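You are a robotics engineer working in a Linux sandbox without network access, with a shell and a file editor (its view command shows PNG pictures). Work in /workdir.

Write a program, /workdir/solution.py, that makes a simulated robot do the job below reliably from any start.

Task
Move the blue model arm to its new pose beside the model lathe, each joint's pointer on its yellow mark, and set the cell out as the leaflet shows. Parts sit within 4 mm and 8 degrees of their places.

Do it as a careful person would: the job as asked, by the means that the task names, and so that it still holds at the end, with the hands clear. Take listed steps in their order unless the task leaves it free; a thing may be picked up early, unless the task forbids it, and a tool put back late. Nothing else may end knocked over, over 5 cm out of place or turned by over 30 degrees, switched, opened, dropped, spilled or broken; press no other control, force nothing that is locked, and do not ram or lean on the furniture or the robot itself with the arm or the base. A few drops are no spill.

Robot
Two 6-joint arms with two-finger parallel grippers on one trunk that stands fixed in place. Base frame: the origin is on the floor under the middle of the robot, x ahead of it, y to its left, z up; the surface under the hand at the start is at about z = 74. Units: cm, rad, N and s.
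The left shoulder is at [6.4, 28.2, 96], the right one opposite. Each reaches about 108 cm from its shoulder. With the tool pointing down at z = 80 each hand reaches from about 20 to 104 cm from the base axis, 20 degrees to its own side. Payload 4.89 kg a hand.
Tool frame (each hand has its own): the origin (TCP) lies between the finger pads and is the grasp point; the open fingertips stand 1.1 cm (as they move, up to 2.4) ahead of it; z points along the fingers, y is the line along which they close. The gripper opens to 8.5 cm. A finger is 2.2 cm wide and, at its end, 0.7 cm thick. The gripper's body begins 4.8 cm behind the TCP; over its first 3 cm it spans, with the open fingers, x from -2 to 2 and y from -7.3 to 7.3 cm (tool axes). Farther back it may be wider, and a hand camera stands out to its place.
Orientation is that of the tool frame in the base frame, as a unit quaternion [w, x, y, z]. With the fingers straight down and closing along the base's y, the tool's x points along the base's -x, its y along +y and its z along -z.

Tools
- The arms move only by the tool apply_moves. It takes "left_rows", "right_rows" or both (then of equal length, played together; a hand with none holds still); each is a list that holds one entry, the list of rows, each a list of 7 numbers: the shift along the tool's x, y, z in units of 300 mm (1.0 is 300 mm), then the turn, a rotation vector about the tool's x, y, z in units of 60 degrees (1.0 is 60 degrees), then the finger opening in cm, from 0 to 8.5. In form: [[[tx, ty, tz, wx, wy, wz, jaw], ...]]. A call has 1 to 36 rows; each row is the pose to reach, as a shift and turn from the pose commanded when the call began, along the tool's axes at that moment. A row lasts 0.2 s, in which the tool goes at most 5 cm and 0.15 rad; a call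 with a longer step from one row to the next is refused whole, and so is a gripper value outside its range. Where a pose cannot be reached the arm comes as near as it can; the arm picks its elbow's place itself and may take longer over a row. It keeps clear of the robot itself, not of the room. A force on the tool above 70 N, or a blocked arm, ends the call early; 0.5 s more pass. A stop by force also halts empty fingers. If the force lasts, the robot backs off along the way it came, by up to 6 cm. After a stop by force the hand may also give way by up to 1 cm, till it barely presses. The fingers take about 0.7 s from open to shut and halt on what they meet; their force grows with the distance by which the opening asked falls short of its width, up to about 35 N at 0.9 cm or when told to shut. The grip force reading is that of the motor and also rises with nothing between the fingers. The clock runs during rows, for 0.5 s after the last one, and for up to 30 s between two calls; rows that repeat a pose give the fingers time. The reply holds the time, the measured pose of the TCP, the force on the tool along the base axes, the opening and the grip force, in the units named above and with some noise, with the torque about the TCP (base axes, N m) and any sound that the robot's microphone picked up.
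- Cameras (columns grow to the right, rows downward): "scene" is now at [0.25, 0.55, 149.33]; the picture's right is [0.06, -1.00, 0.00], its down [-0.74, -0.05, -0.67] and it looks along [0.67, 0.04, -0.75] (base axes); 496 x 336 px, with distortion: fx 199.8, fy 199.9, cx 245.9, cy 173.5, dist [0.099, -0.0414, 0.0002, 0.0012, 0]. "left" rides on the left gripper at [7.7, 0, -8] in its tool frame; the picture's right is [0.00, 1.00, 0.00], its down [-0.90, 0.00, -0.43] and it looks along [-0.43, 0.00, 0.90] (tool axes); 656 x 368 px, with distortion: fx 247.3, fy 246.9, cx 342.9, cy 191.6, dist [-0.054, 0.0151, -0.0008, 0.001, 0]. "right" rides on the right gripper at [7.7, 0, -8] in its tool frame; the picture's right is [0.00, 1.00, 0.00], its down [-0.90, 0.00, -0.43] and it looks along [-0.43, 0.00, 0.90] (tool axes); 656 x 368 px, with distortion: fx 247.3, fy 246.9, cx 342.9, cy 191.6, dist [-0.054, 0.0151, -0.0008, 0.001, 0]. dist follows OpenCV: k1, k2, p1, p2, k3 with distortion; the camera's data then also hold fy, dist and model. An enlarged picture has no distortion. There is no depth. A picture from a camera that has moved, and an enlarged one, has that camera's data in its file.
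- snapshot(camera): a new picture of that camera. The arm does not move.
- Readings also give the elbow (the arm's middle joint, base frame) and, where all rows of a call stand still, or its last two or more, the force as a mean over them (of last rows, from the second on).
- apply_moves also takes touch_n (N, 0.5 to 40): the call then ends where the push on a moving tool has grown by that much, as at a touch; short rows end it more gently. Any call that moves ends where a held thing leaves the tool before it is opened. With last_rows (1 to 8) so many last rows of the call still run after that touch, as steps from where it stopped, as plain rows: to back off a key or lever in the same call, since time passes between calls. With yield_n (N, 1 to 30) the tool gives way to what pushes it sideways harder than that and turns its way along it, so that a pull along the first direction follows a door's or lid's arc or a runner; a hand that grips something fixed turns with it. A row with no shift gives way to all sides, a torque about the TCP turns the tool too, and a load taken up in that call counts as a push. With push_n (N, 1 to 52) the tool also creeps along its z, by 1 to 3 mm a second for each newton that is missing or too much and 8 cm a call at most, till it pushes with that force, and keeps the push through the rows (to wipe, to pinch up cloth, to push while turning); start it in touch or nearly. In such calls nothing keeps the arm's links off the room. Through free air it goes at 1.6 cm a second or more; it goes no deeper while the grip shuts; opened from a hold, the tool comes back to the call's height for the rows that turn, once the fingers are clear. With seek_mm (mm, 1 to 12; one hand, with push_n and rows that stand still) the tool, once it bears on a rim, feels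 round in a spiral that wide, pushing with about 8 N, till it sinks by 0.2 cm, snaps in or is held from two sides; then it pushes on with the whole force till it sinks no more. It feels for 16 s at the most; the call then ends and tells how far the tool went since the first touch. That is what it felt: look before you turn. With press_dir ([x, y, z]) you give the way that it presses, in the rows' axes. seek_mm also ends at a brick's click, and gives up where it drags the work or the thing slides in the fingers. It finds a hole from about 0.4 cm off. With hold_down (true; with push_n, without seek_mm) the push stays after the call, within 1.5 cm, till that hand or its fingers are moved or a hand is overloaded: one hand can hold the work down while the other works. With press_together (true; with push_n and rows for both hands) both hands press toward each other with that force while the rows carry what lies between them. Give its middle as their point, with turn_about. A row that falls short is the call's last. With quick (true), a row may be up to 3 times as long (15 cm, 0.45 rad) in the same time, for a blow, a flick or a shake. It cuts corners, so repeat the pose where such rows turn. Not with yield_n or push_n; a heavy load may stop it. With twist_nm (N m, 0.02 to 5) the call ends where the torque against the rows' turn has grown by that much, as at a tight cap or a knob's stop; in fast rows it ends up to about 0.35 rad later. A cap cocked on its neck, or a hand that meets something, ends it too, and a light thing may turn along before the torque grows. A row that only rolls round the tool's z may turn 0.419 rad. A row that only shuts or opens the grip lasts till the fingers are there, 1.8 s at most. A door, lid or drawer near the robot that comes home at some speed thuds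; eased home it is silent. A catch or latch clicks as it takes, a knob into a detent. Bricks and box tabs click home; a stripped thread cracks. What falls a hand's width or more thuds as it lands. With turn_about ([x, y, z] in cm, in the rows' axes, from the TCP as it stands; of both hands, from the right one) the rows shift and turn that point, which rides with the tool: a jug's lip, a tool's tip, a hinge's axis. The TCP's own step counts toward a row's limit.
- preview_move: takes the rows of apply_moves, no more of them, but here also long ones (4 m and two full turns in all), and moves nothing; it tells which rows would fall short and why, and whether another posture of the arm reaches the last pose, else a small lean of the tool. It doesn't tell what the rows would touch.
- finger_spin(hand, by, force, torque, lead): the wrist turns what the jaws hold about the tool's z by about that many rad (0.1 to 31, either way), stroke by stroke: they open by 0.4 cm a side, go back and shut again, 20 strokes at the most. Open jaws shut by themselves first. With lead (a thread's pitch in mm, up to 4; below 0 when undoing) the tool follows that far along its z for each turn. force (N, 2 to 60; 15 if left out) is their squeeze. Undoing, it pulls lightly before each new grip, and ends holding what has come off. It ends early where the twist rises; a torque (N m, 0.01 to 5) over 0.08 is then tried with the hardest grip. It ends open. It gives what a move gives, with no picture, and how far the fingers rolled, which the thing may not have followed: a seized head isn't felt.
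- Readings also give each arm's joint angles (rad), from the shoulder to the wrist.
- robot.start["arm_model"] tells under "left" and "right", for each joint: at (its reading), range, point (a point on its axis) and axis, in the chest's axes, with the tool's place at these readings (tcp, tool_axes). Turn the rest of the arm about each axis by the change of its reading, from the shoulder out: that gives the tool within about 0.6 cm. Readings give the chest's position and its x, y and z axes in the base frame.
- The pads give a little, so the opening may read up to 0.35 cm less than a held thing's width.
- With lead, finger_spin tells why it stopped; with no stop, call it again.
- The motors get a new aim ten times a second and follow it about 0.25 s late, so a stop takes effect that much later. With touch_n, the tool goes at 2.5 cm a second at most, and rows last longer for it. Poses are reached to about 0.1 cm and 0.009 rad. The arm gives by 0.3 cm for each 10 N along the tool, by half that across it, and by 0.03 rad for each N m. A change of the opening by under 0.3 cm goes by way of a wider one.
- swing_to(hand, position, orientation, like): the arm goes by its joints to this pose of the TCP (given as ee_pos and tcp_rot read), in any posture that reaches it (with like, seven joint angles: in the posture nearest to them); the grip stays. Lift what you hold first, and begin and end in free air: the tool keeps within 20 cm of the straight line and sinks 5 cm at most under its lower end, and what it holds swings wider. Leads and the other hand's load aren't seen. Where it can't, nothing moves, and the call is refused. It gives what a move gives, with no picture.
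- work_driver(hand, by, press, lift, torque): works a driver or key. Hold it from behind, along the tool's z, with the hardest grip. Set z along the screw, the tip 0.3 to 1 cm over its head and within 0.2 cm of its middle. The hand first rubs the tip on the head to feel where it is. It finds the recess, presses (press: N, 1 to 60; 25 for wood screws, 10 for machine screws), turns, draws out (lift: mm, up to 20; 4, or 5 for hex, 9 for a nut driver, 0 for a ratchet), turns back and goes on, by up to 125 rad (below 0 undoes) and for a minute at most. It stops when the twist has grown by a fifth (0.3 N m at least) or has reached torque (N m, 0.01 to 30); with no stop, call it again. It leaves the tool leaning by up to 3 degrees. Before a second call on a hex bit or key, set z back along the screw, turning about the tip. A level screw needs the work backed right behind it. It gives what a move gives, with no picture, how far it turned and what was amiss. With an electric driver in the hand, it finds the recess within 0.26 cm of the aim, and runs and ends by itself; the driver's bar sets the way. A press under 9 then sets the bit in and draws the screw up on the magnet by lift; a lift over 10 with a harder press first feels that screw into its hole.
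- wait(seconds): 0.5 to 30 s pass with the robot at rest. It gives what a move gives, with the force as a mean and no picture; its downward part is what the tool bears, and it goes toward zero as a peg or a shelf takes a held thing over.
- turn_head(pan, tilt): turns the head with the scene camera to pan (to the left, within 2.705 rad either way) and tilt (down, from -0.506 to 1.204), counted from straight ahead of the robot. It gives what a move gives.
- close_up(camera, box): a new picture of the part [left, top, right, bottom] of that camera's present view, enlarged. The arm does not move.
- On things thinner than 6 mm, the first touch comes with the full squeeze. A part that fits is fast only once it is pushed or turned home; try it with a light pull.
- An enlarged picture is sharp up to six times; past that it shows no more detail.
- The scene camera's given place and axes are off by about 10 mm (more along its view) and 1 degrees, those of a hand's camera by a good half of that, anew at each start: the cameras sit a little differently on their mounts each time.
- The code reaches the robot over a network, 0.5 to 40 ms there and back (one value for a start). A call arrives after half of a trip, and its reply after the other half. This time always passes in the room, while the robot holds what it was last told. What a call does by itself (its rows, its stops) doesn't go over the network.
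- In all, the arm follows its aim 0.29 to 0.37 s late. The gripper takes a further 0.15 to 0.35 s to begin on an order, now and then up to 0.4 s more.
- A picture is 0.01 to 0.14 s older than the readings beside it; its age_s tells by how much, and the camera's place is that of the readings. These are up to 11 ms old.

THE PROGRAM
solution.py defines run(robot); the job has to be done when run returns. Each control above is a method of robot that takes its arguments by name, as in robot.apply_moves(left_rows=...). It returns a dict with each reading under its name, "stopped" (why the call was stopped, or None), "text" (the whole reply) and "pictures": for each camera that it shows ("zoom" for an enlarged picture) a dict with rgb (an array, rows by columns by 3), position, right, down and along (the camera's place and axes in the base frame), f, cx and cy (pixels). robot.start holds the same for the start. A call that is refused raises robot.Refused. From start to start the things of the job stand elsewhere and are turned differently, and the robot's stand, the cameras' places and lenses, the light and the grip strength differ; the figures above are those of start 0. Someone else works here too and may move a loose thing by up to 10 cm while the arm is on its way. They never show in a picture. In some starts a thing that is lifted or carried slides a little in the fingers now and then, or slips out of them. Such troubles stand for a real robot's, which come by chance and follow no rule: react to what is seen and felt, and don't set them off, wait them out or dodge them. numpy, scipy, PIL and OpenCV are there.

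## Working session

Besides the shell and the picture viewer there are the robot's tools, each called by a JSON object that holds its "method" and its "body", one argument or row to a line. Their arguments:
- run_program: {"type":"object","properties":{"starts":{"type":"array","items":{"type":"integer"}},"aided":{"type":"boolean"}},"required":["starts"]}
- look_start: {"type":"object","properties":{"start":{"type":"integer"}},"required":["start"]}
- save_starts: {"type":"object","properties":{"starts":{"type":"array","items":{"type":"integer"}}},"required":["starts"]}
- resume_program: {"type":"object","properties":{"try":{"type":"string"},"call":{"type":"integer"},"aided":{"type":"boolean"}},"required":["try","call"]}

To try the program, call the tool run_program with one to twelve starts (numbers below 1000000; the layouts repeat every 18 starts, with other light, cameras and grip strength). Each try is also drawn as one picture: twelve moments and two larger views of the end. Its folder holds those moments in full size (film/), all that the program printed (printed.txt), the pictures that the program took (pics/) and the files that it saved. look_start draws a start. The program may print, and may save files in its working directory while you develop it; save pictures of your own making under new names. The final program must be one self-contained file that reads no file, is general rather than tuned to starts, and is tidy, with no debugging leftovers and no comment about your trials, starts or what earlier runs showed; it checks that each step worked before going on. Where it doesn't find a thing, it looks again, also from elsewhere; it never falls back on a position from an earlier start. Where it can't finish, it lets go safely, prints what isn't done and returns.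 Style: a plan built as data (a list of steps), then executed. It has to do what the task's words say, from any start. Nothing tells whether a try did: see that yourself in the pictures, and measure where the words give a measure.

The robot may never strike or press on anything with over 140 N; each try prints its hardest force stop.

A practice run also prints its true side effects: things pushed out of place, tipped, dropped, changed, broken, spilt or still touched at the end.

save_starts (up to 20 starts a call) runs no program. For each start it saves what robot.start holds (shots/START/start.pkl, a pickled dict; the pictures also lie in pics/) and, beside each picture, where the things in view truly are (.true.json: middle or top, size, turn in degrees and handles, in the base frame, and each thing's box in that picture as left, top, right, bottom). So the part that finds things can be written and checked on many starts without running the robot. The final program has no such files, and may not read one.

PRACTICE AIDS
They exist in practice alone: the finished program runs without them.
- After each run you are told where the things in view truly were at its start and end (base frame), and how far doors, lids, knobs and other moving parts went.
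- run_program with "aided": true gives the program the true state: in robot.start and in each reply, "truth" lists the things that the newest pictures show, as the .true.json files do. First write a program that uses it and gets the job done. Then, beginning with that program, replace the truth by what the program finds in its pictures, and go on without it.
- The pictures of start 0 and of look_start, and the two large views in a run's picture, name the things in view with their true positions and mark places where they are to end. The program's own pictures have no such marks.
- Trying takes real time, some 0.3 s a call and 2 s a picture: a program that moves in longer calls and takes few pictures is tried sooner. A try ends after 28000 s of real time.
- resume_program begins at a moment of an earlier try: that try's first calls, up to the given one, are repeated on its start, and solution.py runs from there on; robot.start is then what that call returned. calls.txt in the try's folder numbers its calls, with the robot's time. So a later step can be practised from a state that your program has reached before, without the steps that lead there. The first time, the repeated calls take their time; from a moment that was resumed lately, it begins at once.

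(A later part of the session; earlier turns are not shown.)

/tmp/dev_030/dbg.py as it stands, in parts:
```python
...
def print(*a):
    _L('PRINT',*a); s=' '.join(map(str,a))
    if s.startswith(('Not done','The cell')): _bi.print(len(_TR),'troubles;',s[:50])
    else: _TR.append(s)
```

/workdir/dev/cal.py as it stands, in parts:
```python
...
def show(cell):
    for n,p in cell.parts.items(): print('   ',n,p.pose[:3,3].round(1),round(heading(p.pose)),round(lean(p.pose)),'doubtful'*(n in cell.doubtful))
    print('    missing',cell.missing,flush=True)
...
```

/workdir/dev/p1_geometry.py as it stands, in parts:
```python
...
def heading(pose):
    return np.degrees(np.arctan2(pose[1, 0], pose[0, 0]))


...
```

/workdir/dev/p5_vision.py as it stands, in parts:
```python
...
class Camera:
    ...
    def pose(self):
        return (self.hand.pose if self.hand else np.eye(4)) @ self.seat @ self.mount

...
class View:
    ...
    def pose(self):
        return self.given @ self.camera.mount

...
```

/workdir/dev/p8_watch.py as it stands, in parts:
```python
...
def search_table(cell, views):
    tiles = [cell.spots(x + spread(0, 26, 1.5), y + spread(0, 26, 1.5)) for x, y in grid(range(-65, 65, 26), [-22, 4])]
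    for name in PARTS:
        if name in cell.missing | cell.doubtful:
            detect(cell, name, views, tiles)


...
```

```bash
cd /workdir && cat dev/p8_watch.py && cat dev/cal.py && cat dev/load.py && cat dev/ed.py
```

```text
# ---------------------------------------------------------------- keeping track of the parts

ANY_WAY = [1, 1, 0.5, 5, 5, 5, 0, 5, 5, 8]      # how far a rough pose may be off, as fit takes it
UPRIGHT = [1, 1, 0, 0, 0, 5, 0, 3, 3, 5]
EXACT, SURE, GOOD, FAIR = 0.85, 0.75, 0.66, 0.58    # the part of a thing's edges that fits of these grades find
ALL_SIDES = (0, 60, -60, 30, -30, 90, -90, 130, -130, 180)


def tour(cell):
    """Pictures of the whole table from all three cameras; each tour takes them from other sides."""
    skew = (0, 25, -25)[cell.surveys % 3]
    cell.surveys += 1
    views = []
    for hand in cell.hands:
        outward = SIDES[hand.side]
        cell.park(cell.other(hand))
        middle, side = cell.patch([-22, 22], [-15, 9]), cell.patch([-21 * outward, -55 * outward], [-18, 24], 5)
        sights = [(middle, 0, 52, 42), (middle, -90, 68, 40), (middle, -140, 78, 38), (side, -90, 70, 48),
                  (side, 0, 75, 50), (side, 90, 70, 48), (middle, 90, 68, 40)]
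        views += [cell.look(hand, points, outward * azimuth + skew, elevation, distance)
                  for points, azimuth, elevation, distance in sights]
    cell.park(*cell.hands)
    views += [cell.shoot(cell.scene, cell.patch(xs, [-19, 22], 8)) for xs in ([-60, -15], [-24, 24], [15, 60])]
    return [view for view in views if view]


def locate_board(cell, views, middle, reach):
    cell.set_board(spot_board(views, middle, reach))
    cell.set_board(fit(cell.ground[0], views, cell.fixed, [5, 5, 0, 0, 0, 5], [2.5, 1.5, 0.8])[0].pose)


def calibrate(cell, cameras, views):
    """Learn from the board how the cameras sit and see colours.

    The scene camera alone may misplace it by several cm, so that one is first turned to agree with the others.
    """
    rough = cell.patch([-22, 22], [-15, 15])
    locate_board(cell, [view for view in views if view.camera.hand], cell.board[:3, 3], 10)
    corners = carry(inverse(cell.scene.pose), [cell.patch([-22, 22], [-15, 15]), rough])
    cell.scene.mount = nudge(np.r_[0, 0, 0, Rotation.align_vectors(*corners)[0].as_rotvec(degrees=True)])
    for reaches, ink in (([2.5, 1.5, 1.0, 0.8, 0.5], False), ([0.5, 0.3, 0.2, 0.15], True)):
        board, counts = fit(cell.ground[0], views, cell.fixed, [5, 5, 0, 0, 0, 3], reaches, cameras, ink)
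        cell.set_board(board.pose)
    blank = carry(cell.board, grid(spread(-21, 21, 1), spread(-14, 2, 1), [0]))
    for camera in cameras:
        own = [view for view in views if view.camera is camera]
        if support(counts[[view in own for view in views]]) < 0.35:
            raise Trouble(f"the {camera.name} camera does not show the board's printed outlines where they belong")
        tones = [view.tones(blank)[view.shows(blank, cell.fixed)] for view in own]
        camera.white = np.median(np.vstack(tones), 0)
    cell.calibrated = True


def survey(cell):
    """Find the board, learn the cameras from it afresh, and find the parts."""
    cameras, ahead = [cell.scene, *cell.cameras.values()], np.array([70, 0, BOARD_HEIGHT])
    for camera in cameras:
        camera.mount = np.eye(4)
    locate_board(cell, [cell.shoot(cell.scene, ahead + grid([-30, 30], [-45, 45], [0]))], ahead, 28)
    cell.parts = {"unseen": Thing(Model("unseen", [box("grey", 130, (-22, 50), (0, TALLEST - 1))]), cell.board)}
    views = tour(cell)
    cell.parts = {}
    calibrate(cell, cameras, views)
    search_table(cell, views)


def levelled(thing):
    """The thing at rest on the level surface under it."""
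    x, y, z = thing.stand[:3, 3]
    levels = BOARD_HEIGHT + np.array([-1.2, 0, *[place[2] for place in thing.model.places]])
    level = levels[np.abs(levels - z).argmin()]
    return replace(thing, pose=shift(x, y, level) @ turn("z", heading(thing.stand)) @ thing.rest)


def credit(thing, counts, sights):
    """The support that a thing's edges give it; zero if that leaves a doubt which its colours do not settle."""
    worth = support(counts)
    odds, area = likeness(thing, sights, thing.links[None])[:, 0]
    return worth if worth > SURE or (worth > 0.4 and odds > min(3 * (SURE - worth), 0.6) * area) else 0.0


def refine(rough, sights, others, slack, scales):
    """Fit a thing from its rough pose, searching ever more widely till it fits well: its credit, and the thing."""
    best = (0.0, None)
    for scale, reaches in [(0, [0.2, 0.12]), *[(scale, [0.5, 0.3, 0.2, 0.12]) for scale in scales]]:
        thing = polish(rough, sights, scale * np.array(slack)) if scale else rough
        thing, counts = fit(thing, [sight.view for sight in sights], others, slack, reaches)
        worth = credit(thing, counts, sights)
        if worth > best[0] + 0.03:
            best = (worth, thing)
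        if best[0] > EXACT:
            break
    return best


def measure(cell, name, rough, views):
    """Fit a part to the views, at rest on level ground if it may be: its credit, and the part."""
    others = cell.standing(name)
    sights = [Sight(view, cell.ground, others) for view in views]
    if rough.model is ARM:
        for joint in (1, 0, 1, 2, 3) if name in cell.seated else (1, 2, 3):
            rough = bend(rough, joint, views[:3], others)
    worth, thing = refine(levelled(rough), sights, others, UPRIGHT, [0])
    if worth < SURE:
        more, free = refine(rough, sights, others, ANY_WAY, [0, 0.8, 2.4])
        if more > worth + 0.03:
            worth, thing = refine(levelled(free), sights, others, UPRIGHT, [0, 0.5])
            if more > worth + 0.03 and not (worth and within(thing.pose, free.pose, 0.3, 2.5)):
                worth, thing = more, free
    return worth, thing


def note(cell, name, thing, views):
    """Note a part as it was measured, turned as the views show; tell whether they show that plainly."""
    known = thing.model is ARM or name not in cell.missing | cell.doubtful
    cell.parts[name], plain = (thing, True) if name in cell.seated else face(thing, views, cell.standing(name), known)
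    return plain


def detect(cell, name, views, tiles):
    """Look for a part where it was and on some tiles of spots, upright or fallen, and note it if it is there."""
    worth, thing = measure(cell, name, cell.parts[name], views) if name in cell.parts else (0.0, None)
    if worth < FAIR:
        worth, sought = 0.0, cell.parts.get(name, Thing(PARTS[name], cell.board))
        sights = [Sight(view, cell.ground, cell.standing(name)) for view in views]
        for rest in sought.model.rests:
            for rough in guesses(sought, rest, sights, tiles) if worth < SURE else ():
                worth, thing = max((worth, thing), measure(cell, name, rough, views), key=itemgetter(0))
                if worth > GOOD:
                    break
    if worth:
        plain = note(cell, name, thing, views)
        cell.missing.discard(name)
        (cell.doubtful.discard if plain and worth > FAIR else cell.doubtful.add)(name)


def search_table(cell, views):
    tiles = [cell.spots(x + spread(0, 26, 1.5), y + spread(0, 26, 1.5)) for x, y in grid(range(-65, 65, 26), [-22, 4])]
    for name in PARTS:
        if name in cell.missing | cell.doubtful:
            detect(cell, name, views, tiles)


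def find_missing(cell):
    """Look for each missing part round where it was last seen, and then all over the table."""
    for name in PARTS:
        if name in cell.missing and name in cell.parts:
            x, y, _ = cell.on_board(cell.parts[name].pose)[:3, 3]
            hand = cell.nearer(cell.parts[name].pose[:3, 3])
            cell.park(cell.other(hand))
            region = cell.patch([x - 15, x + 15], [y - 15, y + 15], 8)
            views = cell.look_round(hand, region, ALL_SIDES, 65, 44, [], 3)
            detect(cell, name, views, [cell.spots(x + spread(-15, 15, 1.2), y + spread(-15, 15, 1.2))])
    if cell.missing:
        search_table(cell, tour(cell))
    if cell.missing:
        raise Trouble("no picture shows the " + " or the ".join(sorted(cell.missing)))


def lose(cell, name, seen):
    """Note that a part is not where it was thought to be, and break off."""
    cell.missing.add(name)
    cell.losses[name] += 1
    cell.seated.pop(name, None)
    raise Trouble(seen)


def review(cell, *held):
    """See by its colours and edges that each loose part, but for those held, still stands where it did."""
    view = cell.shoot(cell.scene, np.vstack([part.skin(5) for part in cell.parts.values()]))
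    for name in cell.loose(*held):
        part, others = cell.parts[name], cell.standing(name)
        odds, area = likeness(part, [Sight(view, cell.ground, others)], part.links[None])[:, 0]
        edges = support(fit(part, [view], others, [0.3, 0.3, 0, 0, 0, 2], [0.3, 0.2, 0.12])[1])
        missed_before = any(within(pose, part.pose, 1, 181) for pose in cell.faint[name])
        if area > 10 and edges + 0.2 * odds / area < 0.55 and not missed_before:
            cell.faint[name].append(part.pose)
            lose(cell, name, f"the scene camera does not show the {name} where it stood")


def examine(cell, hand, name):
    """Measure a part from close by and from two sides, and note whether it sits on its pegs."""
    part, others = cell.parts[name], cell.standing(name)
    sides = ALL_SIDES
    if part.model is ARM:
        across = heading(cell.on_board(part.links[1]))
        sides = sorted(wrap(across + np.array([0, 25, -25, 45, -45, 180, 155, 205, 135, 225])),
                       key=lambda side: abs(side) / 4 + 90 - abs(90 - abs(wrap(side - across))))
    skew, elevation = ((0, 40), (20, 50), (-20, 33))[cell.losses[name] % 3]
    round_it = (hand, part.skin(2), np.add(sides, skew), elevation, 16 + 1.2 * part.body.radius)
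    views = cell.look_round(*round_it, others) or cell.look_round(*round_it, [])
    worth, part = measure(cell, name, part, views) if views else (0.0, None)
    if worth < FAIR:
        lose(cell, name, f"a close look does not show the {name} where it should be")
    if note(cell, name, part, views):
        cell.doubtful.discard(name)
    part = cell.parts[name]
    stands = cell.on_board(part.pose)
    cell.seated.pop(name, None)
    for place, way in itertools.product(part.model.places, same_ways(part.model)):
        if within(shift(*place) @ way, stands, 0.3, 7 if part.model is ARM else 4) and lean(stands) < 2:
            cell.seated[name] = place
    if part.model is ARM and name in cell.seated:
        cell.parts[name] = part.varied(np.array([0, 0, 0, 0, 0, -1, 1, 0, 0, 0]) * heading(stands))


def same_ways(model):
    return [turn("z", 360 * k / model.same) for k in range(model.same)]


def track(cell, hand, name, thing, slack, thorough=False):
    """A part as the cameras show it from where they are, or None if it is not near the pose given.

    Unless the look is to be thorough, the hand's own camera will do if it shows the part where it is expected.
    """
    others, sights = cell.standing(name), []
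    for camera in (cell.cameras[hand], cell.scene, cell.cameras[cell.other(hand)]):
        view = cell.shoot(camera, thing.skin(2))
        sights += [Sight(view, cell.ground, others)] if view else []
        if view and camera.hand is hand and not thorough:
            worth, seen = refine(thing, sights, others, slack, [0])
            if worth > SURE and within(thing.pose, seen.pose, 0.35, 2.0):
                return seen
    worth, seen = refine(thing, sights, others, slack, [0, 1, 2.5]) if sights else (0.0, None)
    return seen if worth > 0.5 else None
exec(open('/workdir/dev/load.py').read())
from PIL import Image
def pic(f):
    p=json.load(open(f[:-4]+'.json')); p['rgb']=np.array(Image.open(f).convert('RGB')); return p
def survey_views(run,count=36):
    d=f'/workdir/runs/{run}/pics/'
    st={'pictures':{n:pic(d+f'000_{n}.png') for n in ('scene','left','right')}}
    seat=np.eye(4); seat[:3,:3]=Rotation.from_matrix(np.column_stack([[0,1,0],[-.9026,0,-.4305],[-.4305,0,.9026]])).as_matrix(); seat[:3,3]=[7.7,0,-8]
    for s in SIDES:
        T=pose_of_picture(st['pictures'][s])@inverse(seat); q=Rotation.from_matrix(T[:3,:3]).as_quat()
        st[s+'_tcp_rot']=[q[3],*q[:3]]; st[s+'_ee_pos']=T[:3,3].tolist(); st[s+'_finger_gap']=8.5
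    cell=Cell(Fake(st)); views=[]; since=0; fs=sorted(glob.glob(d+'*_zoom.png'),key=lambda f:int(os.path.basename(f).split('_')[0]))[:count]
    for i,f in enumerate(fs):
        p=pic(f); k=i%18
        name='scene' if p['position'][2]>145 and abs(p['position'][0])<8 else 'left' if since<7 else 'right'
        since=0 if name=='scene' else since+1
        for h in cell.hands:
            put(cell,h,pose_of_picture(p)@inverse(seat) if h.side==name else h.rest)
        cam={c.name:c for c in [cell.scene,*cell.cameras.values()]}[name]
        v=View(cam,p,[np.concatenate(b) for b in zip(*[h.balls() for h in cell.hands])]); v.rgb=p['rgb']; v.n=i; views.append(v)
    return cell,views
def calib(cell,views,show=True):
    view=views[0]; cell.set_board(spot_board([view],np.array([70,0,BOARD_HEIGHT]),28)); r0=cell.board
    cell.set_board(fit(cell.ground[0],[view],cell.fixed,[5,5,0,0,0,5],[3,1.5,.8])[0].pose); r1=cell.board
    cams=[cell.scene,*cell.cameras.values()]; vs=views[1:18]; out=[]
    for reaches,ink in (([4,2.5,1.5,.8,.5],False),([.5,.3,.2,.15],True)):
        b,counts=fit(cell.ground[0],vs,cell.fixed,[5,5,0,0,0,3],reaches,cams,ink); cell.set_board(b.pose)
        out.append((b.pose,[c.mount for c in cams],[support(counts[[v.camera is c for v in vs]]) for c in cams]))
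    return r0,r1,out
def ready(run,count=18):
    cell,views=survey_views(run,count); cams=[cell.scene,*cell.cameras.values()]
    locate_board(cell,views[:1],np.array([70,0,BOARD_HEIGHT]),28); calibrate(cell,cams,views[1:18])
    return cell,[views[i:i+17] for i in range(1,len(views),17)]
def show(cell):
    for n,p in cell.parts.items(): print('   ',n,p.pose[:3,3].round(1),round(heading(p.pose)),round(lean(p.pose)),'doubtful'*(n in cell.doubtful))
    print('    missing',cell.missing,flush=True)
if __name__=='__main__':
    for run in sys.argv[1:]:
        cell,views=survey_views(run); r0,r1,out=calib(cell,views)
        print(run,'rough',r0[:2,3],round(heading(r0)),r1[:2,3],round(heading(r1),1))
        for b,ms,s in out: print('   ',b[:2,3],round(heading(b),1),np.array(s),*[np.round(step_of(m),1) for m in ms])
import glob,sys,os,pickle,json,time
for _f in sorted(glob.glob('/workdir/dev/p[0-9]_*.py')): exec(compile(open(_f).read(),_f,'exec'),globals())
np.set_printoptions(suppress=True,linewidth=220,precision=3)
def mont(ims,cols,sc=1.0,out='/tmp/m.png'):
    h=max(i.shape[0] for i in ims)+2; w=max(i.shape[1] for i in ims)+2; o=[]
    for im in ims:
        c=np.zeros((h,w,3),np.uint8); c[:im.shape[0],:im.shape[1]]=im
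        o.append(cv2.resize(c,None,fx=sc,fy=sc,interpolation=cv2.INTER_AREA if sc<1 else cv2.INTER_CUBIC) if sc!=1 else c)
    while len(o)%cols: o.append(o[0]*0)
    cv2.imwrite(out,np.vstack([np.hstack(o[i:i+cols]) for i in range(0,len(o),cols)]))
def records(run):
    out=[]
    with open(glob.glob(f'/workdir/runs/{run}/rec.pkl')[0],'rb') as f:
        while True:
            try: out.append(pickle.load(f))
            except EOFError: return out
def zooms(run): return [(i,k['camera'],r) for i,(n,k,r) in enumerate(records(run)) if n=='close_up']
def upright(p):
    im=p['rgb'][...,::-1].copy(); return im[::-1,::-1].copy() if p['down'][2]>0.05 else im
def text(im,s,y=14): cv2.putText(im,str(s),(3,y),0,0.5,(0,255,0),1); return im
class Fake:
    Refused=RuntimeError
    def __init__(s,start): s.start=start
def rebuild(run):
    """cell and views (with .n = call number, .truth) from a record"""
    rec=records(run); cell=Cell(Fake(rec[0][2])); cams={c.name:c for c in [cell.scene,*cell.cameras.values()]}; views=[]
    for i,(n,k,r) in enumerate(rec):
        cell.link.readings.update(r)
        if n=='close_up':
            v=View(cams[k['camera']],r['pictures']['zoom'],[np.concatenate(b) for b in zip(*[h.balls() for h in cell.hands])])
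            v.n=i; v.truth=r.get('truth'); v.rgb=r['pictures']['zoom']['rgb']; v.tools={h.side:h.pose for h in cell.hands}; views.append(v)
    return cell,views
def draw(v,things,others=(),ink=False,S=1.0,col=(0,255,0)):
    im=cv2.resize(v.rgb[...,::-1],None,fx=S,fy=S,interpolation=cv2.INTER_CUBIC)
    for t in things:
        m,l=visible_marks(t,v,[o for o in others if o is not t],ink)
        if len(m):
            for u in (v.pixels(carry(t.links[l],m)[:,0])+.5)*S-.5: im[int(round(u[1])),int(round(u[0]))]=col
    if v.given[2,1]>0.05: im=im[::-1,::-1].copy()
    return text(im,f'{getattr(v,"n","")} {v.camera.name}')
NAMES={'model plinth':PLINTH,'model station':STATION,'model drilling machine':DRILL,'model magazine':MAGAZINE,'model fence':FENCE,'blue model arm':ARM}
def truths(lists):
    seen={}; joints={}
    for L in lists:
        for t in L or []:
            if t['name'] in NAMES: seen[(t['name'],round(t['centre'][0]/3),round(t['centre'][1]/3)) if t['name']=='model fence' else t['name']]=t
            elif 'now' in t: joints[t['name']]=t['now']
    out=[]
    for t in seen.values():
        m=NAMES[t['name']]; T=shift(*t['centre'][:2],t['foot_top_z'][0])@turn('z',t['yaw'])
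        if t['tilt']>3: T=shift(*t['centre'])@turn('y',-t['tilt'])@turn('z',t['yaw'])@shift(z=-t['size'][2]/2)
        out.append(Thing(m,T,np.array([joints.get('model '+k,d) for k,d in zip(('turret','upper arm','forearm','wrist'),(0,-30,60,15))]) if m is ARM else (0,0,0,0)))
    return out
def calibrated(run):
    cell,views=rebuild(run); f=f'/tmp/cal_{run}.pkl'; cams=[cell.scene,*cell.cameras.values()]
    if not os.path.exists(f):
        cell.set_board(spot_board([views[0]],np.array([70,0,BOARD_HEIGHT]),28)); b,c=fit(cell.ground[0],views[:1],cell.fixed,[5,5,0,0,0,5],[3,1.5,.8]); cell.set_board(b.pose)
        b,c=fit(b,views[:18],cell.fixed,[5,5,0,0,0,3],[4,2.5,1.5,.8,.5],cams); cell.set_board(b.pose)
        b,c=fit(b,views[:18],cell.fixed,[5,5,0,0,0,3],[.5,.3,.2,.15],cams,True)
        pickle.dump((b.pose,[c.mount for c in cams]),open(f,'wb'))
    b,ms=pickle.load(open(f,'rb')); cell.set_board(b)
    for c,m in zip(cams,ms): c.mount=m
    return cell,views
RUNS=[os.path.basename(p) for p in sorted(glob.glob('/workdir/runs/01[23]_*'))]
def whiten(cell,views):
    pts=carry(cell.board,grid(spread(-21,21,1),spread(-14,2,1),[0]))
    for c in [cell.scene,*cell.cameras.values()]:
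        c.white=np.median(np.vstack([sample(v.tone,v.pixels(pts)[None])[0][v.shows(pts,cell.fixed)] for v in views if v.camera is c]),0)
def spots(cell,xs,ys):
    g=grid(xs,ys,[-1.2]); g[(np.abs(g[:,0])<22)&(np.abs(g[:,1])<15),2]=0
    g=carry(cell.board,g); ok=np.ones(len(g),bool)
    for t in cell.fixed: ok&=~t.body.hides(g[0]+[0,0,1e4],g+[0,0,.5],1.0)
    return g[ok]
def err(t,T):
    best=None
    for u in T:
        if u.model is t.model:
            for k in range(t.model.same):
                s=step_of(inverse(u.pose@turn('z',360*k/t.model.same))@t.pose); s[:2]=(t.pose-u.pose)[:2,3]
                if best is None or norm(s[:3])+abs(s[5])/100<norm(best[:3])+abs(best[5])/100: best=np.r_[s,(np.array(t.angles)-u.angles)]
    return best if t.model is ARM or best is None else best[:6]
class _Cam:
    def __init__(s,name,mount): s.hand=None; s.name=name; s.mount=mount; s.white=np.zeros(3)
def oldviews(run,names):
    cams={'left':_Cam('left',nudge([-.445,-.135,-1.462,.056,.585,.279])),'right':_Cam('right',nudge([-.112,.227,-1.17,.086,.351,-.42]))}; out=[]
    for p in pickle.load(open(glob.glob(f'/workdir/runs/{run}*/pics.pkl')[0],'rb')):
        if p['name'] in names:
            v=View(cams[p['hand']],p,(np.array([[0,0,-999.]]),np.array([1.]))); v.rgb=p['rgb']; v.n=p['name']; out.append(v)
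    return out
def layout(k):
    st=pickle.load(open(f'/workdir/shots/{k}/start.pkl','rb')); cell=Cell(Fake(st))
    L=[json.load(open(f))['things'] for f in glob.glob(f'/workdir/shots/{k}/pics/*.true.json')]; T=truths(L)
    p=st['pictures']['scene']; v=View(cell.scene,p,None); cell.set_board(spot_board([v],np.array([70,0,BOARD_HEIGHT]),28)); v.balls=[np.concatenate(b) for b in zip(*[h.balls() for h in cell.hands])]; b=cell.board; cell.rough=b
    cell.set_board(shift(59+5*round((b[0,3]+2*(k==15)-59)/5),5*round(b[1,3]/5),75.2)@turn('z',-90))
    for t in T:
        n=[n for n in PARTS if PARTS[n] is t.model and n not in cell.parts][0]; cell.parts[n]=replace(t,angles=np.array(FOLDED,float))
    for h in cell.hands: put(cell,h,shift(34,SIDES[h.side]*47,110)@tool_down(0))
    return cell
def put(cell,h,pose):
    q=Rotation.from_matrix(pose[:3,:3]).as_quat(); cell.link.readings[h.side+'_tcp_rot']=[q[3],*q[:3]]; cell.link.readings[h.side+'_ee_pos']=pose[:3,3].tolist(); h.aim=pose
_ALLG=[g for m in (PLINTH,ARM,STATION,DRILL,MAGAZINE,FENCE) for g in m.grasps]+BASE_GRASPS+FOREARM_GRASPS+HAND_GRASPS
def restore(run,n):
    """cell as it was at checkpoint n (nearest at or before), readings of call n, and all views"""
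    ck=pickle.load(open(glob.glob(f'/workdir/runs/{run}/ck.pkl')[0],'rb')); d=ck[max(k for k in ck if k<=n)]; rec=records(run)
    st=dict(rec[0][2]); st['pictures']={n:dict(f=1,cx=1,cy=1,rgb=np.zeros((2,2,3)),position=[0,0,0],right=[1,0,0],down=[0,1,0],along=[0,0,1]) for n in('scene','left','right')}
    c=Cell(Fake(st)); cams={m.name:m for m in (c.scene,*c.cameras.values())}
    for m,v in zip(cams.values(),d.pop('cams')): vars(m).update(v)
    for h,v in zip(c.hands,d.pop('hands')): vars(h).update(v); h.grasp=None if v['grasp'] is None else _ALLG[v['grasp']]
    c.parts={n:Thing(PARTS[n],*v) for n,v in d.pop('parts').items()}; vars(c).update(d); c.set_board(c.board)
    views={}
    for i,(nm,k,r) in enumerate(rec):
        c.link.readings.update(r)
        if i==n: keep=dict(c.link.readings)
        if nm=='close_up':
            v=View(cams[k['camera']],r['pictures']['zoom'],[np.concatenate(b) for b in zip(*[h.balls() for h in c.hands])])
            v.n=i; v.truth=r.get('truth'); v.rgb=r['pictures']['zoom']['rgb']; v.tools={h.side:h.pose for h in c.hands}; views[i]=v
    c.link.readings=keep
    if n not in ck:
        for h in c.hands: h.aim=h.pose
    return c,views
def rectify(v,T,o,u,w,ur,wr,S=60):
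    """plane through o (frame T) spanned by u (right), w (up); ticks each cm"""
    us=np.arange(ur[0],ur[1],1/S); ws=np.arange(wr[1],wr[0],-1/S)
    P=np.array(o,float)+us[None,:,None]*np.array(u)+ws[:,None,None]*np.array(w)
    im=sample(v.rgb[...,::-1].copy(),v.pixels(carry(T,P.reshape(-1,3))).reshape(len(ws),len(us),2))
    im=(255*(im/255.)**0.6).astype(np.uint8)
    for a in np.arange(np.ceil(ur[0]),ur[1],1):
        for b in np.arange(np.ceil(wr[0]),wr[1],1): cv2.circle(im,(int((a-ur[0])*S),int((wr[1]-b)*S)),2 if a==0 or b==0 else 1,(0,0,255) if a==0 or b==0 else (0,255,0),-1)
    return im
def sub(f,a,b,n=1):
    import glob
    f=glob.glob(f'/workdir/dev/{f}*.py')[0]; s=open(f).read()
    assert s.count(a)>=1 and (n==0 or s.count(a)==n),(f,s.count(a),a)
    open(f,'w').write(s.replace(a,b))
def func(f,name,new):
    """replace a top-level def/class (with decorators kept) by new text"""
    import glob,re
    f=glob.glob(f'/workdir/dev/{f}*.py')[0]; s=open(f).read()
    m=re.search(r'^(def|class) '+name+r'\b.*?(?=\n\n\n|\n*\Z)',s,re.S|re.M); assert m,name
    open(f,'w').write(s[:m.start()]+new.strip('\n')+s[m.end():])
def meth(f,name,new):
    import glob,re
    f=glob.glob(f'/workdir/dev/{f}*.py')[0]; s=open(f).read()
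    m=re.search(r'^    def '+name+r'\b.*?(?=\n\n    def |\n\n    @|\n\n    # --|\n\n\n|\n*\Z)',s,re.S|re.M); assert m,name
    open(f,'w').write(s[:m.start()]+new.strip('\n')+s[m.end():])
```

```bash
cd /workdir && cat dev/p5_vision.py && cat dev/p3_models.py && ls runs | tail -80 | tr '\n' ' '
```

```text
# ---------------------------------------------------------------- pictures

LATTICE, FAR = 3, 200.0     # the pitch in pixels of the rays cast through a picture, and their depth


def pose_of_picture(picture):
    pose = shift(*picture["position"])
    axes = np.column_stack([picture["right"], picture["down"], picture["along"]])
    pose[:3, :3] = Rotation.from_matrix(axes).as_matrix()
    return pose


def sample(image, pixels):
    """The image's values at pixels given in an array of rows by columns by 2."""
    return cv2.remap(image, pixels.astype(np.float32), None, cv2.INTER_LINEAR, borderMode=cv2.BORDER_REPLICATE)


def in_sight(eye, points, balls, others):
    """Which of the points have neither one of the balls nor one of the other things between them and the eye."""
    middles, radii = balls[0] - eye, balls[1]
    outside = norm(middles) > radii + 1
    middles, radii, rays = middles[outside], radii[outside], points - eye
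    along, length = rays @ middles.T, dot(rays, rays)[:, None]
    nearest = (along / length).clip(0, 1)
    free = (dot(middles, middles) - 2 * nearest * along + nearest ** 2 * length > radii ** 2).all(1)
    for other in others:
        free[free] = ~other.body.hides(eye, points[free], 0.15)
    return free


class Camera:
    """A camera, with what is learnt of it: how it truly sits on its mount, and how it sees the board's grey."""

    def __init__(self, link, name, hand=None):
        picture = link.robot.start["pictures"][name]
        self.link, self.name, self.hand = link, name, hand
        self.focal, self.centre = picture["f"], np.array([picture["cx"], picture["cy"]])
        self.size = np.array(picture["rgb"].shape[1::-1])
        self.seat = (inverse(hand.pose) if hand else np.eye(4)) @ pose_of_picture(picture)
        self.mount = np.eye(4)
        self.white = np.zeros(3)

    @property
    def pose(self):
        return (self.hand.pose if self.hand else np.eye(4)) @ self.seat @ self.mount

    def viewpoint(self, target, azimuth, elevation, distance):
        """The tool pose from which the camera sees the target clear of the fingers."""
        sight = shift(*target) @ turn("z", azimuth + 90) @ turn("x", 90 + elevation) @ shift(z=-distance)
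        return sight @ turn("x", -10) @ inverse(self.seat @ self.mount)

    def shoot(self, points, balls):
        """An enlarged picture of the points, or None if they are out of view."""
        seen = carry(inverse(self.pose), points)
        pixels = self.focal * seen[:, :2] / np.maximum(seen[:, 2:], 1) + self.centre
        low, high = pixels.min(0).clip(0, self.size), pixels.max(0).clip(0, self.size)
        if (high - low).min() < 4:
            return None
        half = np.clip(0.52 * (high - low), self.size[1] / 10, self.size / 2)
        middle = np.clip((low + high) / 2, half, self.size - half)
        frame = np.round(np.r_[middle - half, middle + half]).astype(int).tolist()
        return View(self, self.link.call("close_up", camera=self.name, box=frame)["pictures"]["zoom"], balls)


class View:
    """A picture without distortion, and the balls that enclosed the robot when it was taken."""

    def __init__(self, camera, picture, balls):
        self.camera, self.balls = camera, balls
        self.given = pose_of_picture(picture)
        if camera.hand:     # the hand's reading tells the camera's place better than the picture does
            self.given[:3, 3] = camera.hand.pose[:3, 3] - self.given[:3, :3] @ inverse(camera.seat)[:3, 3]
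        self.focal, self.centre = picture["f"], np.array([picture["cx"], picture["cy"]])
        self.size = np.array(picture["rgb"].shape[1::-1])
        self.tone = cv2.GaussianBlur(np.log(picture["rgb"].astype(np.float32) + 20), (0, 0), 0.6)

    @property
    def pose(self):
        return self.given @ self.camera.mount

    @property
    def eye(self):
        return self.pose[:3, 3]

    @cached_property
    def lattice(self):
        """The far ends of rays all over the picture, and which of them pass the robot."""
        pixels = grid(*[np.arange(0, size, LATTICE) for size in self.size[::-1]])[:, ::-1]
        ends = carry(self.pose, FAR * np.c_[(pixels - self.centre) / self.focal, np.ones(len(pixels))])
        return ends, self.shows(ends)

    def project(self, seen):
        """The pixels of points given in the camera's frame."""
        return self.focal * seen[..., :2] / np.maximum(seen[..., 2:], 1e-3) + self.centre

    def pixels(self, points):
        return self.project(carry(inverse(self.pose), points))

    def tones(self, points):
        return sample(self.tone, self.pixels(points)[None])[0]

    def shows(self, points, others=()):
        """Which of the points are in the picture, with neither the robot nor other things before them."""
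        pixels = self.pixels(points)
        return ((pixels > 3) & (pixels < self.size - 4)).all(-1) & in_sight(self.eye, points, self.balls, others)

    def crossings(self, pixels, across, scale, reach, ink):
        """Where edges, or inked lines, cross each pixel's normal: three offsets in cm, and their strengths."""
        pitch = max(0.6 / np.median(scale), reach / 14)
        steps = int(np.ceil(reach / pitch)) + 3
        offsets = np.arange(-steps, steps + 1) * pitch
        line = pixels[:, None] + across[:, None] * np.outer(scale, offsets)[..., None]
        beside = (across[:, ::-1] * [-1, 1] * np.maximum(1.0, 0.05 * scale)[:, None])[:, None]
        profile = sum(sample(self.tone, line + k * beside) for k in range(-2, 3)) / 5
        if ink:
            grey, gap = profile.mean(2), min(max(2, round(0.1 / pitch)), steps - 2)
            rises = np.array([np.roll(grey, gap, 1), np.roll(grey, -gap, 1)]) - grey
            response = np.where(rises.min(0) > 0.01, rises.mean(0), 0)
        else:
            gap = 2
            response = norm(sum(np.roll(profile, k, 1) / k for k in (-2, -1, 1, 2))) / 2.6
        before, after = np.roll(response, 1, 1), np.roll(response, -1, 1)
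        peak = (response > before) & (response >= after) & (response > 0.025)
        peak[:, :gap + 1] = peak[:, -gap - 1:] = False
        exact = offsets + pitch * (after - before) / np.maximum(2 * (2 * response - before - after), 1e-6)
        best = np.argsort(-response * peak, 1)[:, :3]
        strength = np.take_along_axis(response * peak, best, 1)
        return np.take_along_axis(exact, best, 1), strength / (strength + (0.04 if ink else 0.1))


# ---------------------------------------------------------------- fitting models to pictures

def printed_lines():
    """Points on the outlines printed on the board, and points a little further on."""
    lines = []
    for model in FLAT_ON_BOARD:
        for place in model.places:
            outline = box("dark", model.foot[0] + 0.155, model.foot[1] + 0.155, 1e-3, shift(*place))
            lines.append(outline.edges(None, 0.3)[::2])
    angles = spread(0, 2 * np.pi, 0.1)[:, None] + [0, 0.003]
    lines.append(np.stack([np.cos(angles), np.sin(angles), 0 * angles], -1) * PARKED_RADIUS + [*PARKED, 0])
    return np.vstack(lines)


def visible_marks(thing, view, others, ink):
    """The marks that the view should show, in the frames of their links, and those links."""
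    if ink:
        sets = [(printed_lines(), 0)]
    else:
        pitch = np.clip(thing.body.radius / 16, 0.25, 0.8)
        sets = [(solid.edges(carry(inverse(thing.links[solid.link]), [view.eye])[0], pitch), solid.link)
                for solid in thing.model.solids if solid.fine < view.focal / norm(thing.body.middle - view.eye)]
    marks = np.vstack([pairs for pairs, _ in sets])
    links = np.concatenate([np.full(len(pairs), link) for pairs, link in sets])
    points = carry(thing.links[links], marks)[:, 0]
    shown = view.shows(points, others) & ~thing.body.hides(view.eye, points, -0.03)
    return marks[shown], links[shown]


def fit(thing, views, others, slack, reaches, cameras=(), ink=False):
    """Move a thing till its edges lie on those in the views; also the mounts of the cameras named.

    slack tells how far off its shift (three numbers), its turn (three) and its joints (four) may be.
    The result is the thing and, for each view and link, the number of marks looked for and the number found.
    """
    slack = np.r_[thing.freedom(slack), np.tile([1.0] * 3 + [0.8] * 3, len(cameras))]
    free = np.flatnonzero(slack)
    mounts = [camera.mount for camera in cameras]

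    def posed(x):
        for i, camera in enumerate(cameras):
            camera.mount = mounts[i] @ nudge(x[10 + 6 * i:])
        return thing.varied(x)

    x, counts = np.zeros(len(slack)), np.zeros((len(views), len(thing.links), 2))
    for reach in reaches:
        trial = posed(x)
        sought = [visible_marks(trial, view, others, ink) for view in views]
        seen = []
        for step in [0, *np.eye(len(x))[free] * 1e-3]:
            links = posed(x + step).links
            seen.append([carry((inverse(view.pose) @ links)[on], marks) for view, (marks, on) in zip(views, sought)])
        found = []
        for i, view in enumerate(views):
            pixels = np.array([view.project(state[i]) for state in seen])
            distance, way = norm(seen[0][i][:, 0]), pixels[0, :, 1] - pixels[0, :, 0]
            clear = norm(way) * distance > 0.0025 * view.focal
            if clear.any():
                pixels, distance, way = pixels[:, clear, 0], distance[clear], way[clear]
                across, scale = way[:, ::-1] * [-1, 1] / norm(way)[:, None], view.focal / distance
                found.append((dot(pixels[1:] - pixels[0], across).T / scale[:, None] / 1e-3,
                              *view.crossings(pixels[0], across, scale, reach, ink), distance,
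                              np.c_[np.full(len(way), i), sought[i][1][clear]]))
        if not found:
            return posed(x), counts
        slopes, offsets, strengths, distance, owner = map(np.concatenate, zip(*found))
        step = np.zeros(len(free))
        for width in reach * np.geomspace(0.7, 0.2, 8):
            pull = strengths * np.exp(-0.5 * ((offsets - (slopes @ step)[:, None]) / width) ** 2)
            aim = dot(pull, offsets) / np.maximum(pull.sum(1), 1e-9)
            weight = pull.sum(1).clip(max=1) / (0.06 + 0.003 * distance) ** 2
            step = np.linalg.solve(slopes.T * weight @ slopes + np.diag(slack[free] ** -2),
                                   slopes.T @ (weight * aim) - x[free] / slack[free] ** 2)
        x[free] += step
    miss = np.abs(offsets - (slopes @ step)[:, None])
    met = ((miss < 0.05 + 0.001 * distance[:, None]) & (strengths > 0.25)).any(1)
    np.add.at(counts, tuple(owner.T), np.c_[np.ones(len(met)), met])
    return posed(x), counts


def support(counts):
    """The part of the marks looked for that was found; it is less if they were few, or if a link lacks its own."""
    sought, found = counts.sum(0).T
    return min(found.sum() / max(sought.sum(), 40), 0.25 + np.min((found + 8) / (sought + 8)))


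def spot_board(views, middle, reach):
    """The board's rough pose near a middle: where a rectangle of its size is paler within than the table without."""
    rim = [([x, -15, 0], [0, 1, 0]) for x in spread(-20, 20, 3)]
    rim += [([22 * side, y, 0], [-side, 0, 0]) for side in (-1, 1) for y in spread(-14, 7, 3)]
    pairs = np.array([[np.add(point, np.multiply(inward, sign * depth)) for sign in (1, -1)]
                      for point, inward in rim for depth in (1, 2.5, 4)]).reshape(-1, 3)
    middles = middle + grid(range(-reach, reach + 1), range(-reach, reach + 1), [0])
    pales = {view: view.tone @ np.float32([-1, 0, 1.6]) for view in views}
    best = (-np.inf, None)
    for yaw in range(-126, -53, 3):
        points = middles[:, None] + carry(turn("z", yaw), pairs)
        values = np.hstack([sample(pale, view.pixels(points)) for view, pale in pales.items()])
        contrast = (values[:, ::2] - values[:, 1::2]).clip(-0.4, 0.4).mean(1)
        if contrast.max() > best[0]:
            best = (contrast.max(), shift(*middles[contrast.argmax()]) @ turn("z", yaw))
    return best[1]

# ---------------------------------------------------------------- the things of the cell

JOINTS = ("turret", "shoulder", "elbow", "wrist")
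DETENT = 15.0
FOLDED = (0, -30, 60, 15)   # the joint angles from which a search for the model arm sets out
DIALS = ((2.42, 0, 2.2), (0, 1.54, 1.72), (1.42, 1.33, 0), (1.1, 1.0, 0))    # what each pointer points at, on its link
PEG_HEIGHT = 1.1


def arm_links(angles):
    """The poses of the model arm's five links in the frame of its base."""
    turret = turn("z", angles[0])
    upper = turret @ shift(z=6.0) @ turn("y", angles[1])
    fore = upper @ shift(z=10.5) @ turn("y", angles[2])
    hand = fore @ shift(x=9.5) @ turn("y", angles[3])
    return np.array([np.eye(4), turret, upper, fore, hand])


@dataclass(eq=False)
class Grasp:
    tool: np.ndarray        # the tool's pose on the link
    width: float
    opening: float
    link: int = 0
    merit: float = 0.0      # how many cm of clearance it is worth over the other grasps


@dataclass(eq=False)
class Sign:
    """A mark that tells how a thing is turned: a point on it, one beside it, and how their tones differ."""
    on: tuple
    beside: tuple
    differs: np.ndarray
    link: int = 0


BRIGHTER, DARKER = np.array([1.1, 1.1, 1.1]), np.array([-2.5, -2.5, -2.5])
REDDER = np.array([3.0, 0, -3.0])


@dataclass(eq=False)
class Model:
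    name: str
    solids: list
    foot: tuple = (0, 0)    # its size in x and y
    places: tuple = ()      # where it belongs on the board
    signs: list = field(default_factory=list)
    grasps: list = field(default_factory=list)
    alike: int = 1          # in how many turns about z its outline is much the same
    same: int = 1           # in how many it is quite the same
    rests: tuple = (np.eye(4),)     # the poses in which it can lie on level ground


@dataclass(eq=False, frozen=True)
class Thing:
    model: Model
    pose: np.ndarray
    angles: tuple = FOLDED
    pivot: np.ndarray = None    # the frame on it along and about which it is varied, if that is not its stand

    @cached_property
    def rest(self):
        """That one of its rests which it is nearest to."""
        return min(self.model.rests, key=lambda rest: lean(self.pose @ inverse(rest)))

    @cached_property
    def stand(self):
        """The frame of the ground on which it would rest."""
        return self.pose @ inverse(self.rest)

    @cached_property
    def links(self):
        return self.pose @ arm_links(self.angles)

    @cached_property
    def body(self):
        return Body(self.model.solids, self.links)

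    def skin(self, pitch):
        return np.vstack([carry(self.links[s.link], s.skin(pitch)) for s in self.model.solids])

    def varied(self, step):
        """The thing after a shift (three numbers), a turn (three) and a move of its joints (four)."""
        pivot = inverse(self.rest) if self.pivot is None else self.pivot
        return replace(self, pose=self.pose @ pivot @ nudge(step) @ inverse(pivot), angles=self.angles + step[6:10])

    def freedom(self, slack):
        """How far it may be off in each of those ten ways; only the model arm has joints."""
        slack = slack if self.model.solids[-1].link else slack[:6]
        return np.r_[slack, np.zeros(10 - len(slack))]

    def tool(self, grasp):
        return self.links[grasp.link] @ grasp.tool


def top_grasps(height, width, opening, yaws, along=(0,), tilts=(0,), merit=0.0):
    """Grasps from above, also off the middle and leaning about the line of closing."""
    return [Grasp(shift(z=height) @ turn("z", yaw) @ shift(x=x) @ turn("y", tilt) @ tool_down(0),
                  width, opening, merit=merit - abs(x) / 3 - abs(tilt) / 30)
            for yaw in yaws for x in along for tilt in tilts]


def limb_grasps(link, point, tilts, width, opening):
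    """Grasps across a link of the model arm; the first of the tilts is the best."""
    return [Grasp(shift(*point) @ turn("y", tilt) @ tool_down(yaw), width, opening, link,
                  merit=-abs(tilt - tilts[0]) / 40 - 0.5 * (link == 2 and yaw == 0))
            for tilt in tilts for yaw in (180, 0)]


PLINTH = Model("plinth", [
    box("dark", 5.6, 5.6, (0, 2.2)),
    box("dark", 5.6, 5.6, (0.94, 0.96), fine=20),
    rod("grey", 0.4, "z", (2.2, 3.15), (-1.5, 0, 0), fine=20),
    rod("grey", 0.25, "z", (2.2, 3.2), (1.5, 0, 0), fine=20),
], (5.6, 5.6), [(7.5, -8.5, 0)], [Sign((0, -2.52, 2.2), (x, -2.4, 2.2), BRIGHTER) for x in (-1, 1)],
    top_grasps(2.3, 5.6, 7.6, (0, 90, 180, 270), tilts=(0, -15, 15)), alike=4)

ARM = Model("arm", [
    rod("blue", 2.8, "z", (0, 2.2)),
    rod("blue", 1.95, "z", (2.2, 3.2), link=1),
    box("blue", 2.4, 2.65, (3.2, 6), link=1, fine=np.inf),
    rod("blue", 2.1, "y", 3.0, (0, 0, 6), link=1),
    rod("dark", 1.28, "y", 3.6, (0, 0, 6), link=1),
    box("blue", 2.2, 2.0, (0, 10.5), link=2, taper=(0.135, 0)),
    rod("blue", 1.78, "y", 2.6, (0, 0, 10.5), link=2),
    rod("dark", 0.98, "y", 3.2, (0, 0, 10.5), link=2),
    box("blue", 1.58, 1.6, (0, 9.5), turn("y", 90), link=3, taper=(0.175, 0)),
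    box("light", (-3.6, 0), 1.4, 1.85, link=3),
    rod("blue", 1.4, "y", 1.9, (9.5, 0, 0), link=3),
    rod("dark", 0.66, "y", 2.5, (9.5, 0, 0), link=3),
    rod("blue", 0.65, "x", (0, 2.7), link=4),
    rod("dark", 0.78, "x", (2.7, 3.9), link=4),
    rod("grey", 1.08, "x", (3.9, 4.3), link=4),
], (5.6, 5.6), [(7.5, -8.5, 2.2)], [Sign((0, -2.8, 0.85), (x, -2.62, 0.85), REDDER) for x in (-1, 1)],
    limb_grasps(2, (0, 0, 5.2), (52, 42, 62, -10, -30), 2.0, 4.2)
    + [Grasp(turn("z", yaw) @ shift(0, -0.9, 2.5) @ turn("x", tilt) @ tool_down(270), 5.6, 7.2, merit=-1.0)
       for yaw in range(0, 360, 10) for tilt in (45, 55, 62)])
BASE_GRASPS = [Grasp(turn("z", yaw) @ shift(0, -0.9, 2.1) @ turn("x", tilt) @ tool_down(90), 5.6, 8.0,
                     merit=-abs(yaw + 30) / 20) for yaw, tilt in ((-30, 57), (-42, 56), (-15, 60), (0, 60))]
FOREARM_GRASPS = limb_grasps(3, (6.0, 0, 0.9), (-25, -35, -15, -45, -55), 1.6, 4.0)
HAND_GRASPS = [replace(grasp, tool=grasp.tool @ shift(z=-1))
               for grasp in limb_grasps(4, (3.5, 0, 0), (-20, -5, -35, 10, 25), 2.1, 4.0)]

STATION = Model("station", [
    box("light", 4.8, 6.4, (0, 5.84)),
    box("grey", 5.0, 6.6, (5.84, 6.0)),
    box("grey", 3.8, (-3.22, -3.2), (0.9, 4.2), fine=np.inf),
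    box("dark", (-1.16, 0.18), 5.16, (6.0, 6.38)),
    rod("light", 0.88, "z", (6.0, 6.28), (1.3, 1.23, 0)),
    box("yellow", (1.43, 1.7), (-3.1, -1.6), (6.0, 7.8)),
], (4.8, 6.4), [(15, -2.5, 0)], [Sign((x, -2.35, 7.2), (1.3, -0.6, 6.0), REDDER) for x in (1.43, 1.7)],
    top_grasps(4.5, 5.0, 7.0, (90, 270), tilts=(0, -20, 20))
    + top_grasps(4.5, 6.6, 8.5, (0, 180), tilts=(0, -20, 20), merit=-0.5), alike=2)

DRILL = Model("drill", [
    box("grey", 5.4, 10, (0, 16.5)),
    box("dark", (-2.72, -2.7), 8.6, (7.6, 12.5), fine=np.inf),
    box("light", (-2.72, -2.7), 9.2, (1.3, 5.8), fine=np.inf),
], (5.4, 10), [(16.5, 8.8, 0)],
    [Sign((-0.2, -5, 10.2), (-0.2, -5, 14), REDDER), Sign((-2.72, 0, 11.6), (-2.72, 0, 14.5), DARKER / 2)],
    top_grasps(13.7, 5.4, 7.6, (90, 270), tilts=(0, -15, 15)), alike=2)

MAGAZINE = Model("magazine", [
    box("dark", 4, 4, (0, 1.2)),
    rod("grey", 0.87, "z", (1.2, 5.8)),
    *[rod("grey", 0.18, "z", (1.2, 7), (x, y, 0)) for x in (-0.89, 0.89) for y in (-0.89, 0.89)],
], (4, 4), [(-2, -10.5, 0)],
    [Sign((0, y, 1.2), (x, 1.2 * y, 1.2), DARKER) for y in (-1.25, 1.25) for x in (-0.8, 0.8)],
    top_grasps(5.2, 2.1, 4.4, (0, 90, 180, 270), tilts=(0, -20, 20)), alike=4, same=2)

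# A fence that has fallen flat can be gripped only by its foot, and so is first stood on its edge.
FLAT = [shift(0.5 * side) @ turn("y", 95 * side) @ shift(-1.1 * side, 0, -0.95) for side in (1, -1)]
ON_EDGE = [shift(0, 0.5 * side, 5) @ turn("x", 90 * side) for side in (1, -1)]
FOOT_GRASPS = [Grasp(turn("z", side) @ shift(0.25, 0, 0.475) @ turn("y", 90) @ turn("z", yaw) @ turn("y", tilt)
                     @ shift(1.1 * np.sign(-tilt), 0, 2.5) @ tool_down(0), 0.95, 3.4, merit=-abs(tilt) / 30)
               for side in (0, 180) for yaw in (90, 270) for tilt in (-25, 25, -45, 45)]
FENCE = Model("fence", [
    box("yellow", 2.2, 10, (0, 0.95)),
    box("yellow", 0.6, 10, (8.4, 10)),
    box("yellow", 0.6, (-5, -4.44), (0.95, 8.4)),
    box("yellow", 0.6, (4.44, 5), (0.95, 8.4)),
], (2.2, 10), [(20.5, -8, 0), (-19.37, -8, 0)],
    grasps=top_grasps(9.2, 0.6, 3.0, (90, 270), along=(0, -2, 2), tilts=(0, -20, 20))
    + top_grasps(9.2, 0.6, 3.0, (90, 270), tilts=(-35, 35, -50, 50), merit=-1.0)
    + top_grasps(10.3, 0.6, 2.0, (90, 270), tilts=(0, -20, 20), merit=-2.0) + FOOT_GRASPS,
    alike=2, same=2, rests=(np.eye(4), *FLAT, *ON_EDGE))

PARTS = {"drill": DRILL, "arm": ARM, "first fence": FENCE, "second fence": FENCE,      # the biggest first
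         "station": STATION, "plinth": PLINTH, "magazine": MAGAZINE}
FLAT_ON_BOARD = (PLINTH, STATION, DRILL, MAGAZINE, FENCE)

# What is fixed stands in the board's frame, whose origin is the middle of its top.
BOARD = Model("board", [box("board", 44, 30, (-1.2, 0))])
BOARD_HEIGHT = 75.2
PARKED, PARKED_RADIUS = (-10.5, -8), 3.03
TALLEST = 19.0
TABLE = Model("table", [box("table", 130, (-22, 50), (-4, -1.2))])
PEGS = Model("pegs", [box("grey", 0.8, 0.75 * model.foot[1], (0, PEG_HEIGHT), shift(*place))
                      for model in FLAT_ON_BOARD for place in model.places])
LATHE = Model("lathe", [
    box("light", (-19, 10), (5.4, 14.6), (0, 6.8)),
    box("light", (-19, -8.6), (5.3, 14.6), (6.8, 14.3)),
    box("light", (0.5, 10), (5.3, 14.6), (6.8, 14.3)),
    box("grey", (-8.6, 0.5), (8.5, 14.8), (6.8, 14.2)),
])
LEAFLET = Model("leaflet", [
    box("table", 46, (20, 44), (-1.2, 9.8)),
    box("light", 42, (0, 1), (0, 33), shift(0, 22, 9.8) @ turn("x", -36)),
])


def over_board(points):
    return (np.abs(points[:, :2]) < (22, 15)).all(1)


def over_table(points):
    return (np.abs(points[:, 0]) < 64) & (points[:, 1] > -22)
024_start97 024_start98 024_start99 025_start108 025_start110 025_start111 025_start112 025_start113 025_start116 025_start118 025_start119 025_start120 025_start121 025_start122 025_start123 026_start123 027_start123 028_start123 029_start123 030_start124 030_start125 030_start126 030_start127 030_start128 030_start129 030_start130 030_start131 030_start132 030_start133 030_start134 030_start135 031_start136 031_start137 031_start138 031_start139 031_start140 031_start141 031_start142 031_start143 031_start144 031_start145 031_start146 031_start147 032_start198 032_start199 032_start200 032_start201 032_start202 032_start203 032_start204 032_start205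 032_start206 032_start207 032_start208 032_start209 033_start210 033_start211 033_start212 033_start213 033_start214 033_start215 033_start216 033_start217 033_start218 033_start219 033_start220 033_start221 034_start222 034_start223 034_start224 034_start225 034_start226 034_start227 034_start228 034_start229 034_start230 034_start231 034_start232 034_start233 035_start231 
```

```bash
cd /workdir && cat > /tmp/d1.py <<'EOF'
src=open('/workdir/dev/bench.py').read().split("_m=measure")[0]
exec(src)
_m=measure
def measure(c,n,r,v):
    w,t=_m(c,n,r,v)
    if n in sys.argv[3]:
        print(n,'rough',err(r,T).round(1),'->',round(w,2),None if t is None else err(t,T).round(2),flush=True)
    return w,t
search_table(cell,views); show(cell)
for t in T: print(t.model.name,t.pose[:3,3].round(1),round(heading(t.pose)))
EOF
export OMP_NUM_THREADS=1; (python3 /tmp/d1.py 031_start144 x station > /tmp/o1 2>&1 &) ; python3 /tmp/d1.py 031_start140 x magazine; sleep 20; cat /tmp/o1
```

```text
magazine rough [ -0.1   0.3  -0.4   5.    1.8 -57.1] -> 0.61 [  0.02  -0.02   0.     0.     0.   -57.91]
magazine rough [-0.1  0.3 -0.4  4.7 -2.2 32.9] -> 0.62 [ 0.01 -0.02  0.    0.    0.   32.1 ]
magazine rough [  7.2 -36.   -0.7  -0.3  -7.1 -55.3] -> 0.0 None
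magazine rough [  7.2 -36.   -0.7  -5.1  -4.7  34.6] -> 0.0 None
    drill [ 81.5 -35.7  74. ] -78 0 
    arm [80.8 13.  75.2] 85 0 doubtful
    first fence [93.2 29.4 74. ] 55 0 
    second fence [78.7 30.7 74. ] 102 0 
    station [ 69.9 -29.4  74. ] -178 0 
    plinth [ 64.5 -39.9  74. ] -52 0 
    magazine [75.9 44.8 74. ] 108 0 
    missing set()
plinth [ 64.5 -40.   74. ] -52
station [ 69.9 -29.5  74. ] -178
drill [ 81.5 -35.8  74. ] -78
magazine [75.9 44.8 74. ] -104
fence [93.2 29.2 74. ] -125
fence [78.7 30.6 74. ] -79
arm [80.8 12.9 75.2] 85
station rough [ 0.6 -0.5 -0.8 -4.  -6.1 83. ] -> 0.0 None
station rough [  0.6  -0.5  -0.8   6.3  -4.2 -96.8] -> 0.0 None
station rough [-4.  13.1 -1.  -8.2 -6.2 95.1] -> 0.0 None
station rough [ -4.   13.1  -1.    6.1  -8.  -84.4] -> 0.0 None
    drill [ 65.9 -25.5  74. ] 112 0 
    arm [58.7 17.4 75.2] -83 0 
    first fence [59.6 35.9 74. ] 92 0 
    second fence [66.1 45.2 74. ] 69 0 
    plinth [ 51.6 -25.1  74. ] 116 0 
    magazine [81.8 33.2 74. ] 145 0 
    missing {'station'}
plinth [ 51.5 -25.1  74. ] 116
station [ 55.7 -38.9  74. ] -74
drill [ 65.9 -25.5  74. ] 112
magazine [81.8 33.2 74. ] 146
fence [59.6 35.9 74. ] -88
fence [66.1 45.2 74. ] -111
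arm [58.7 17.3 75.2] -83
```

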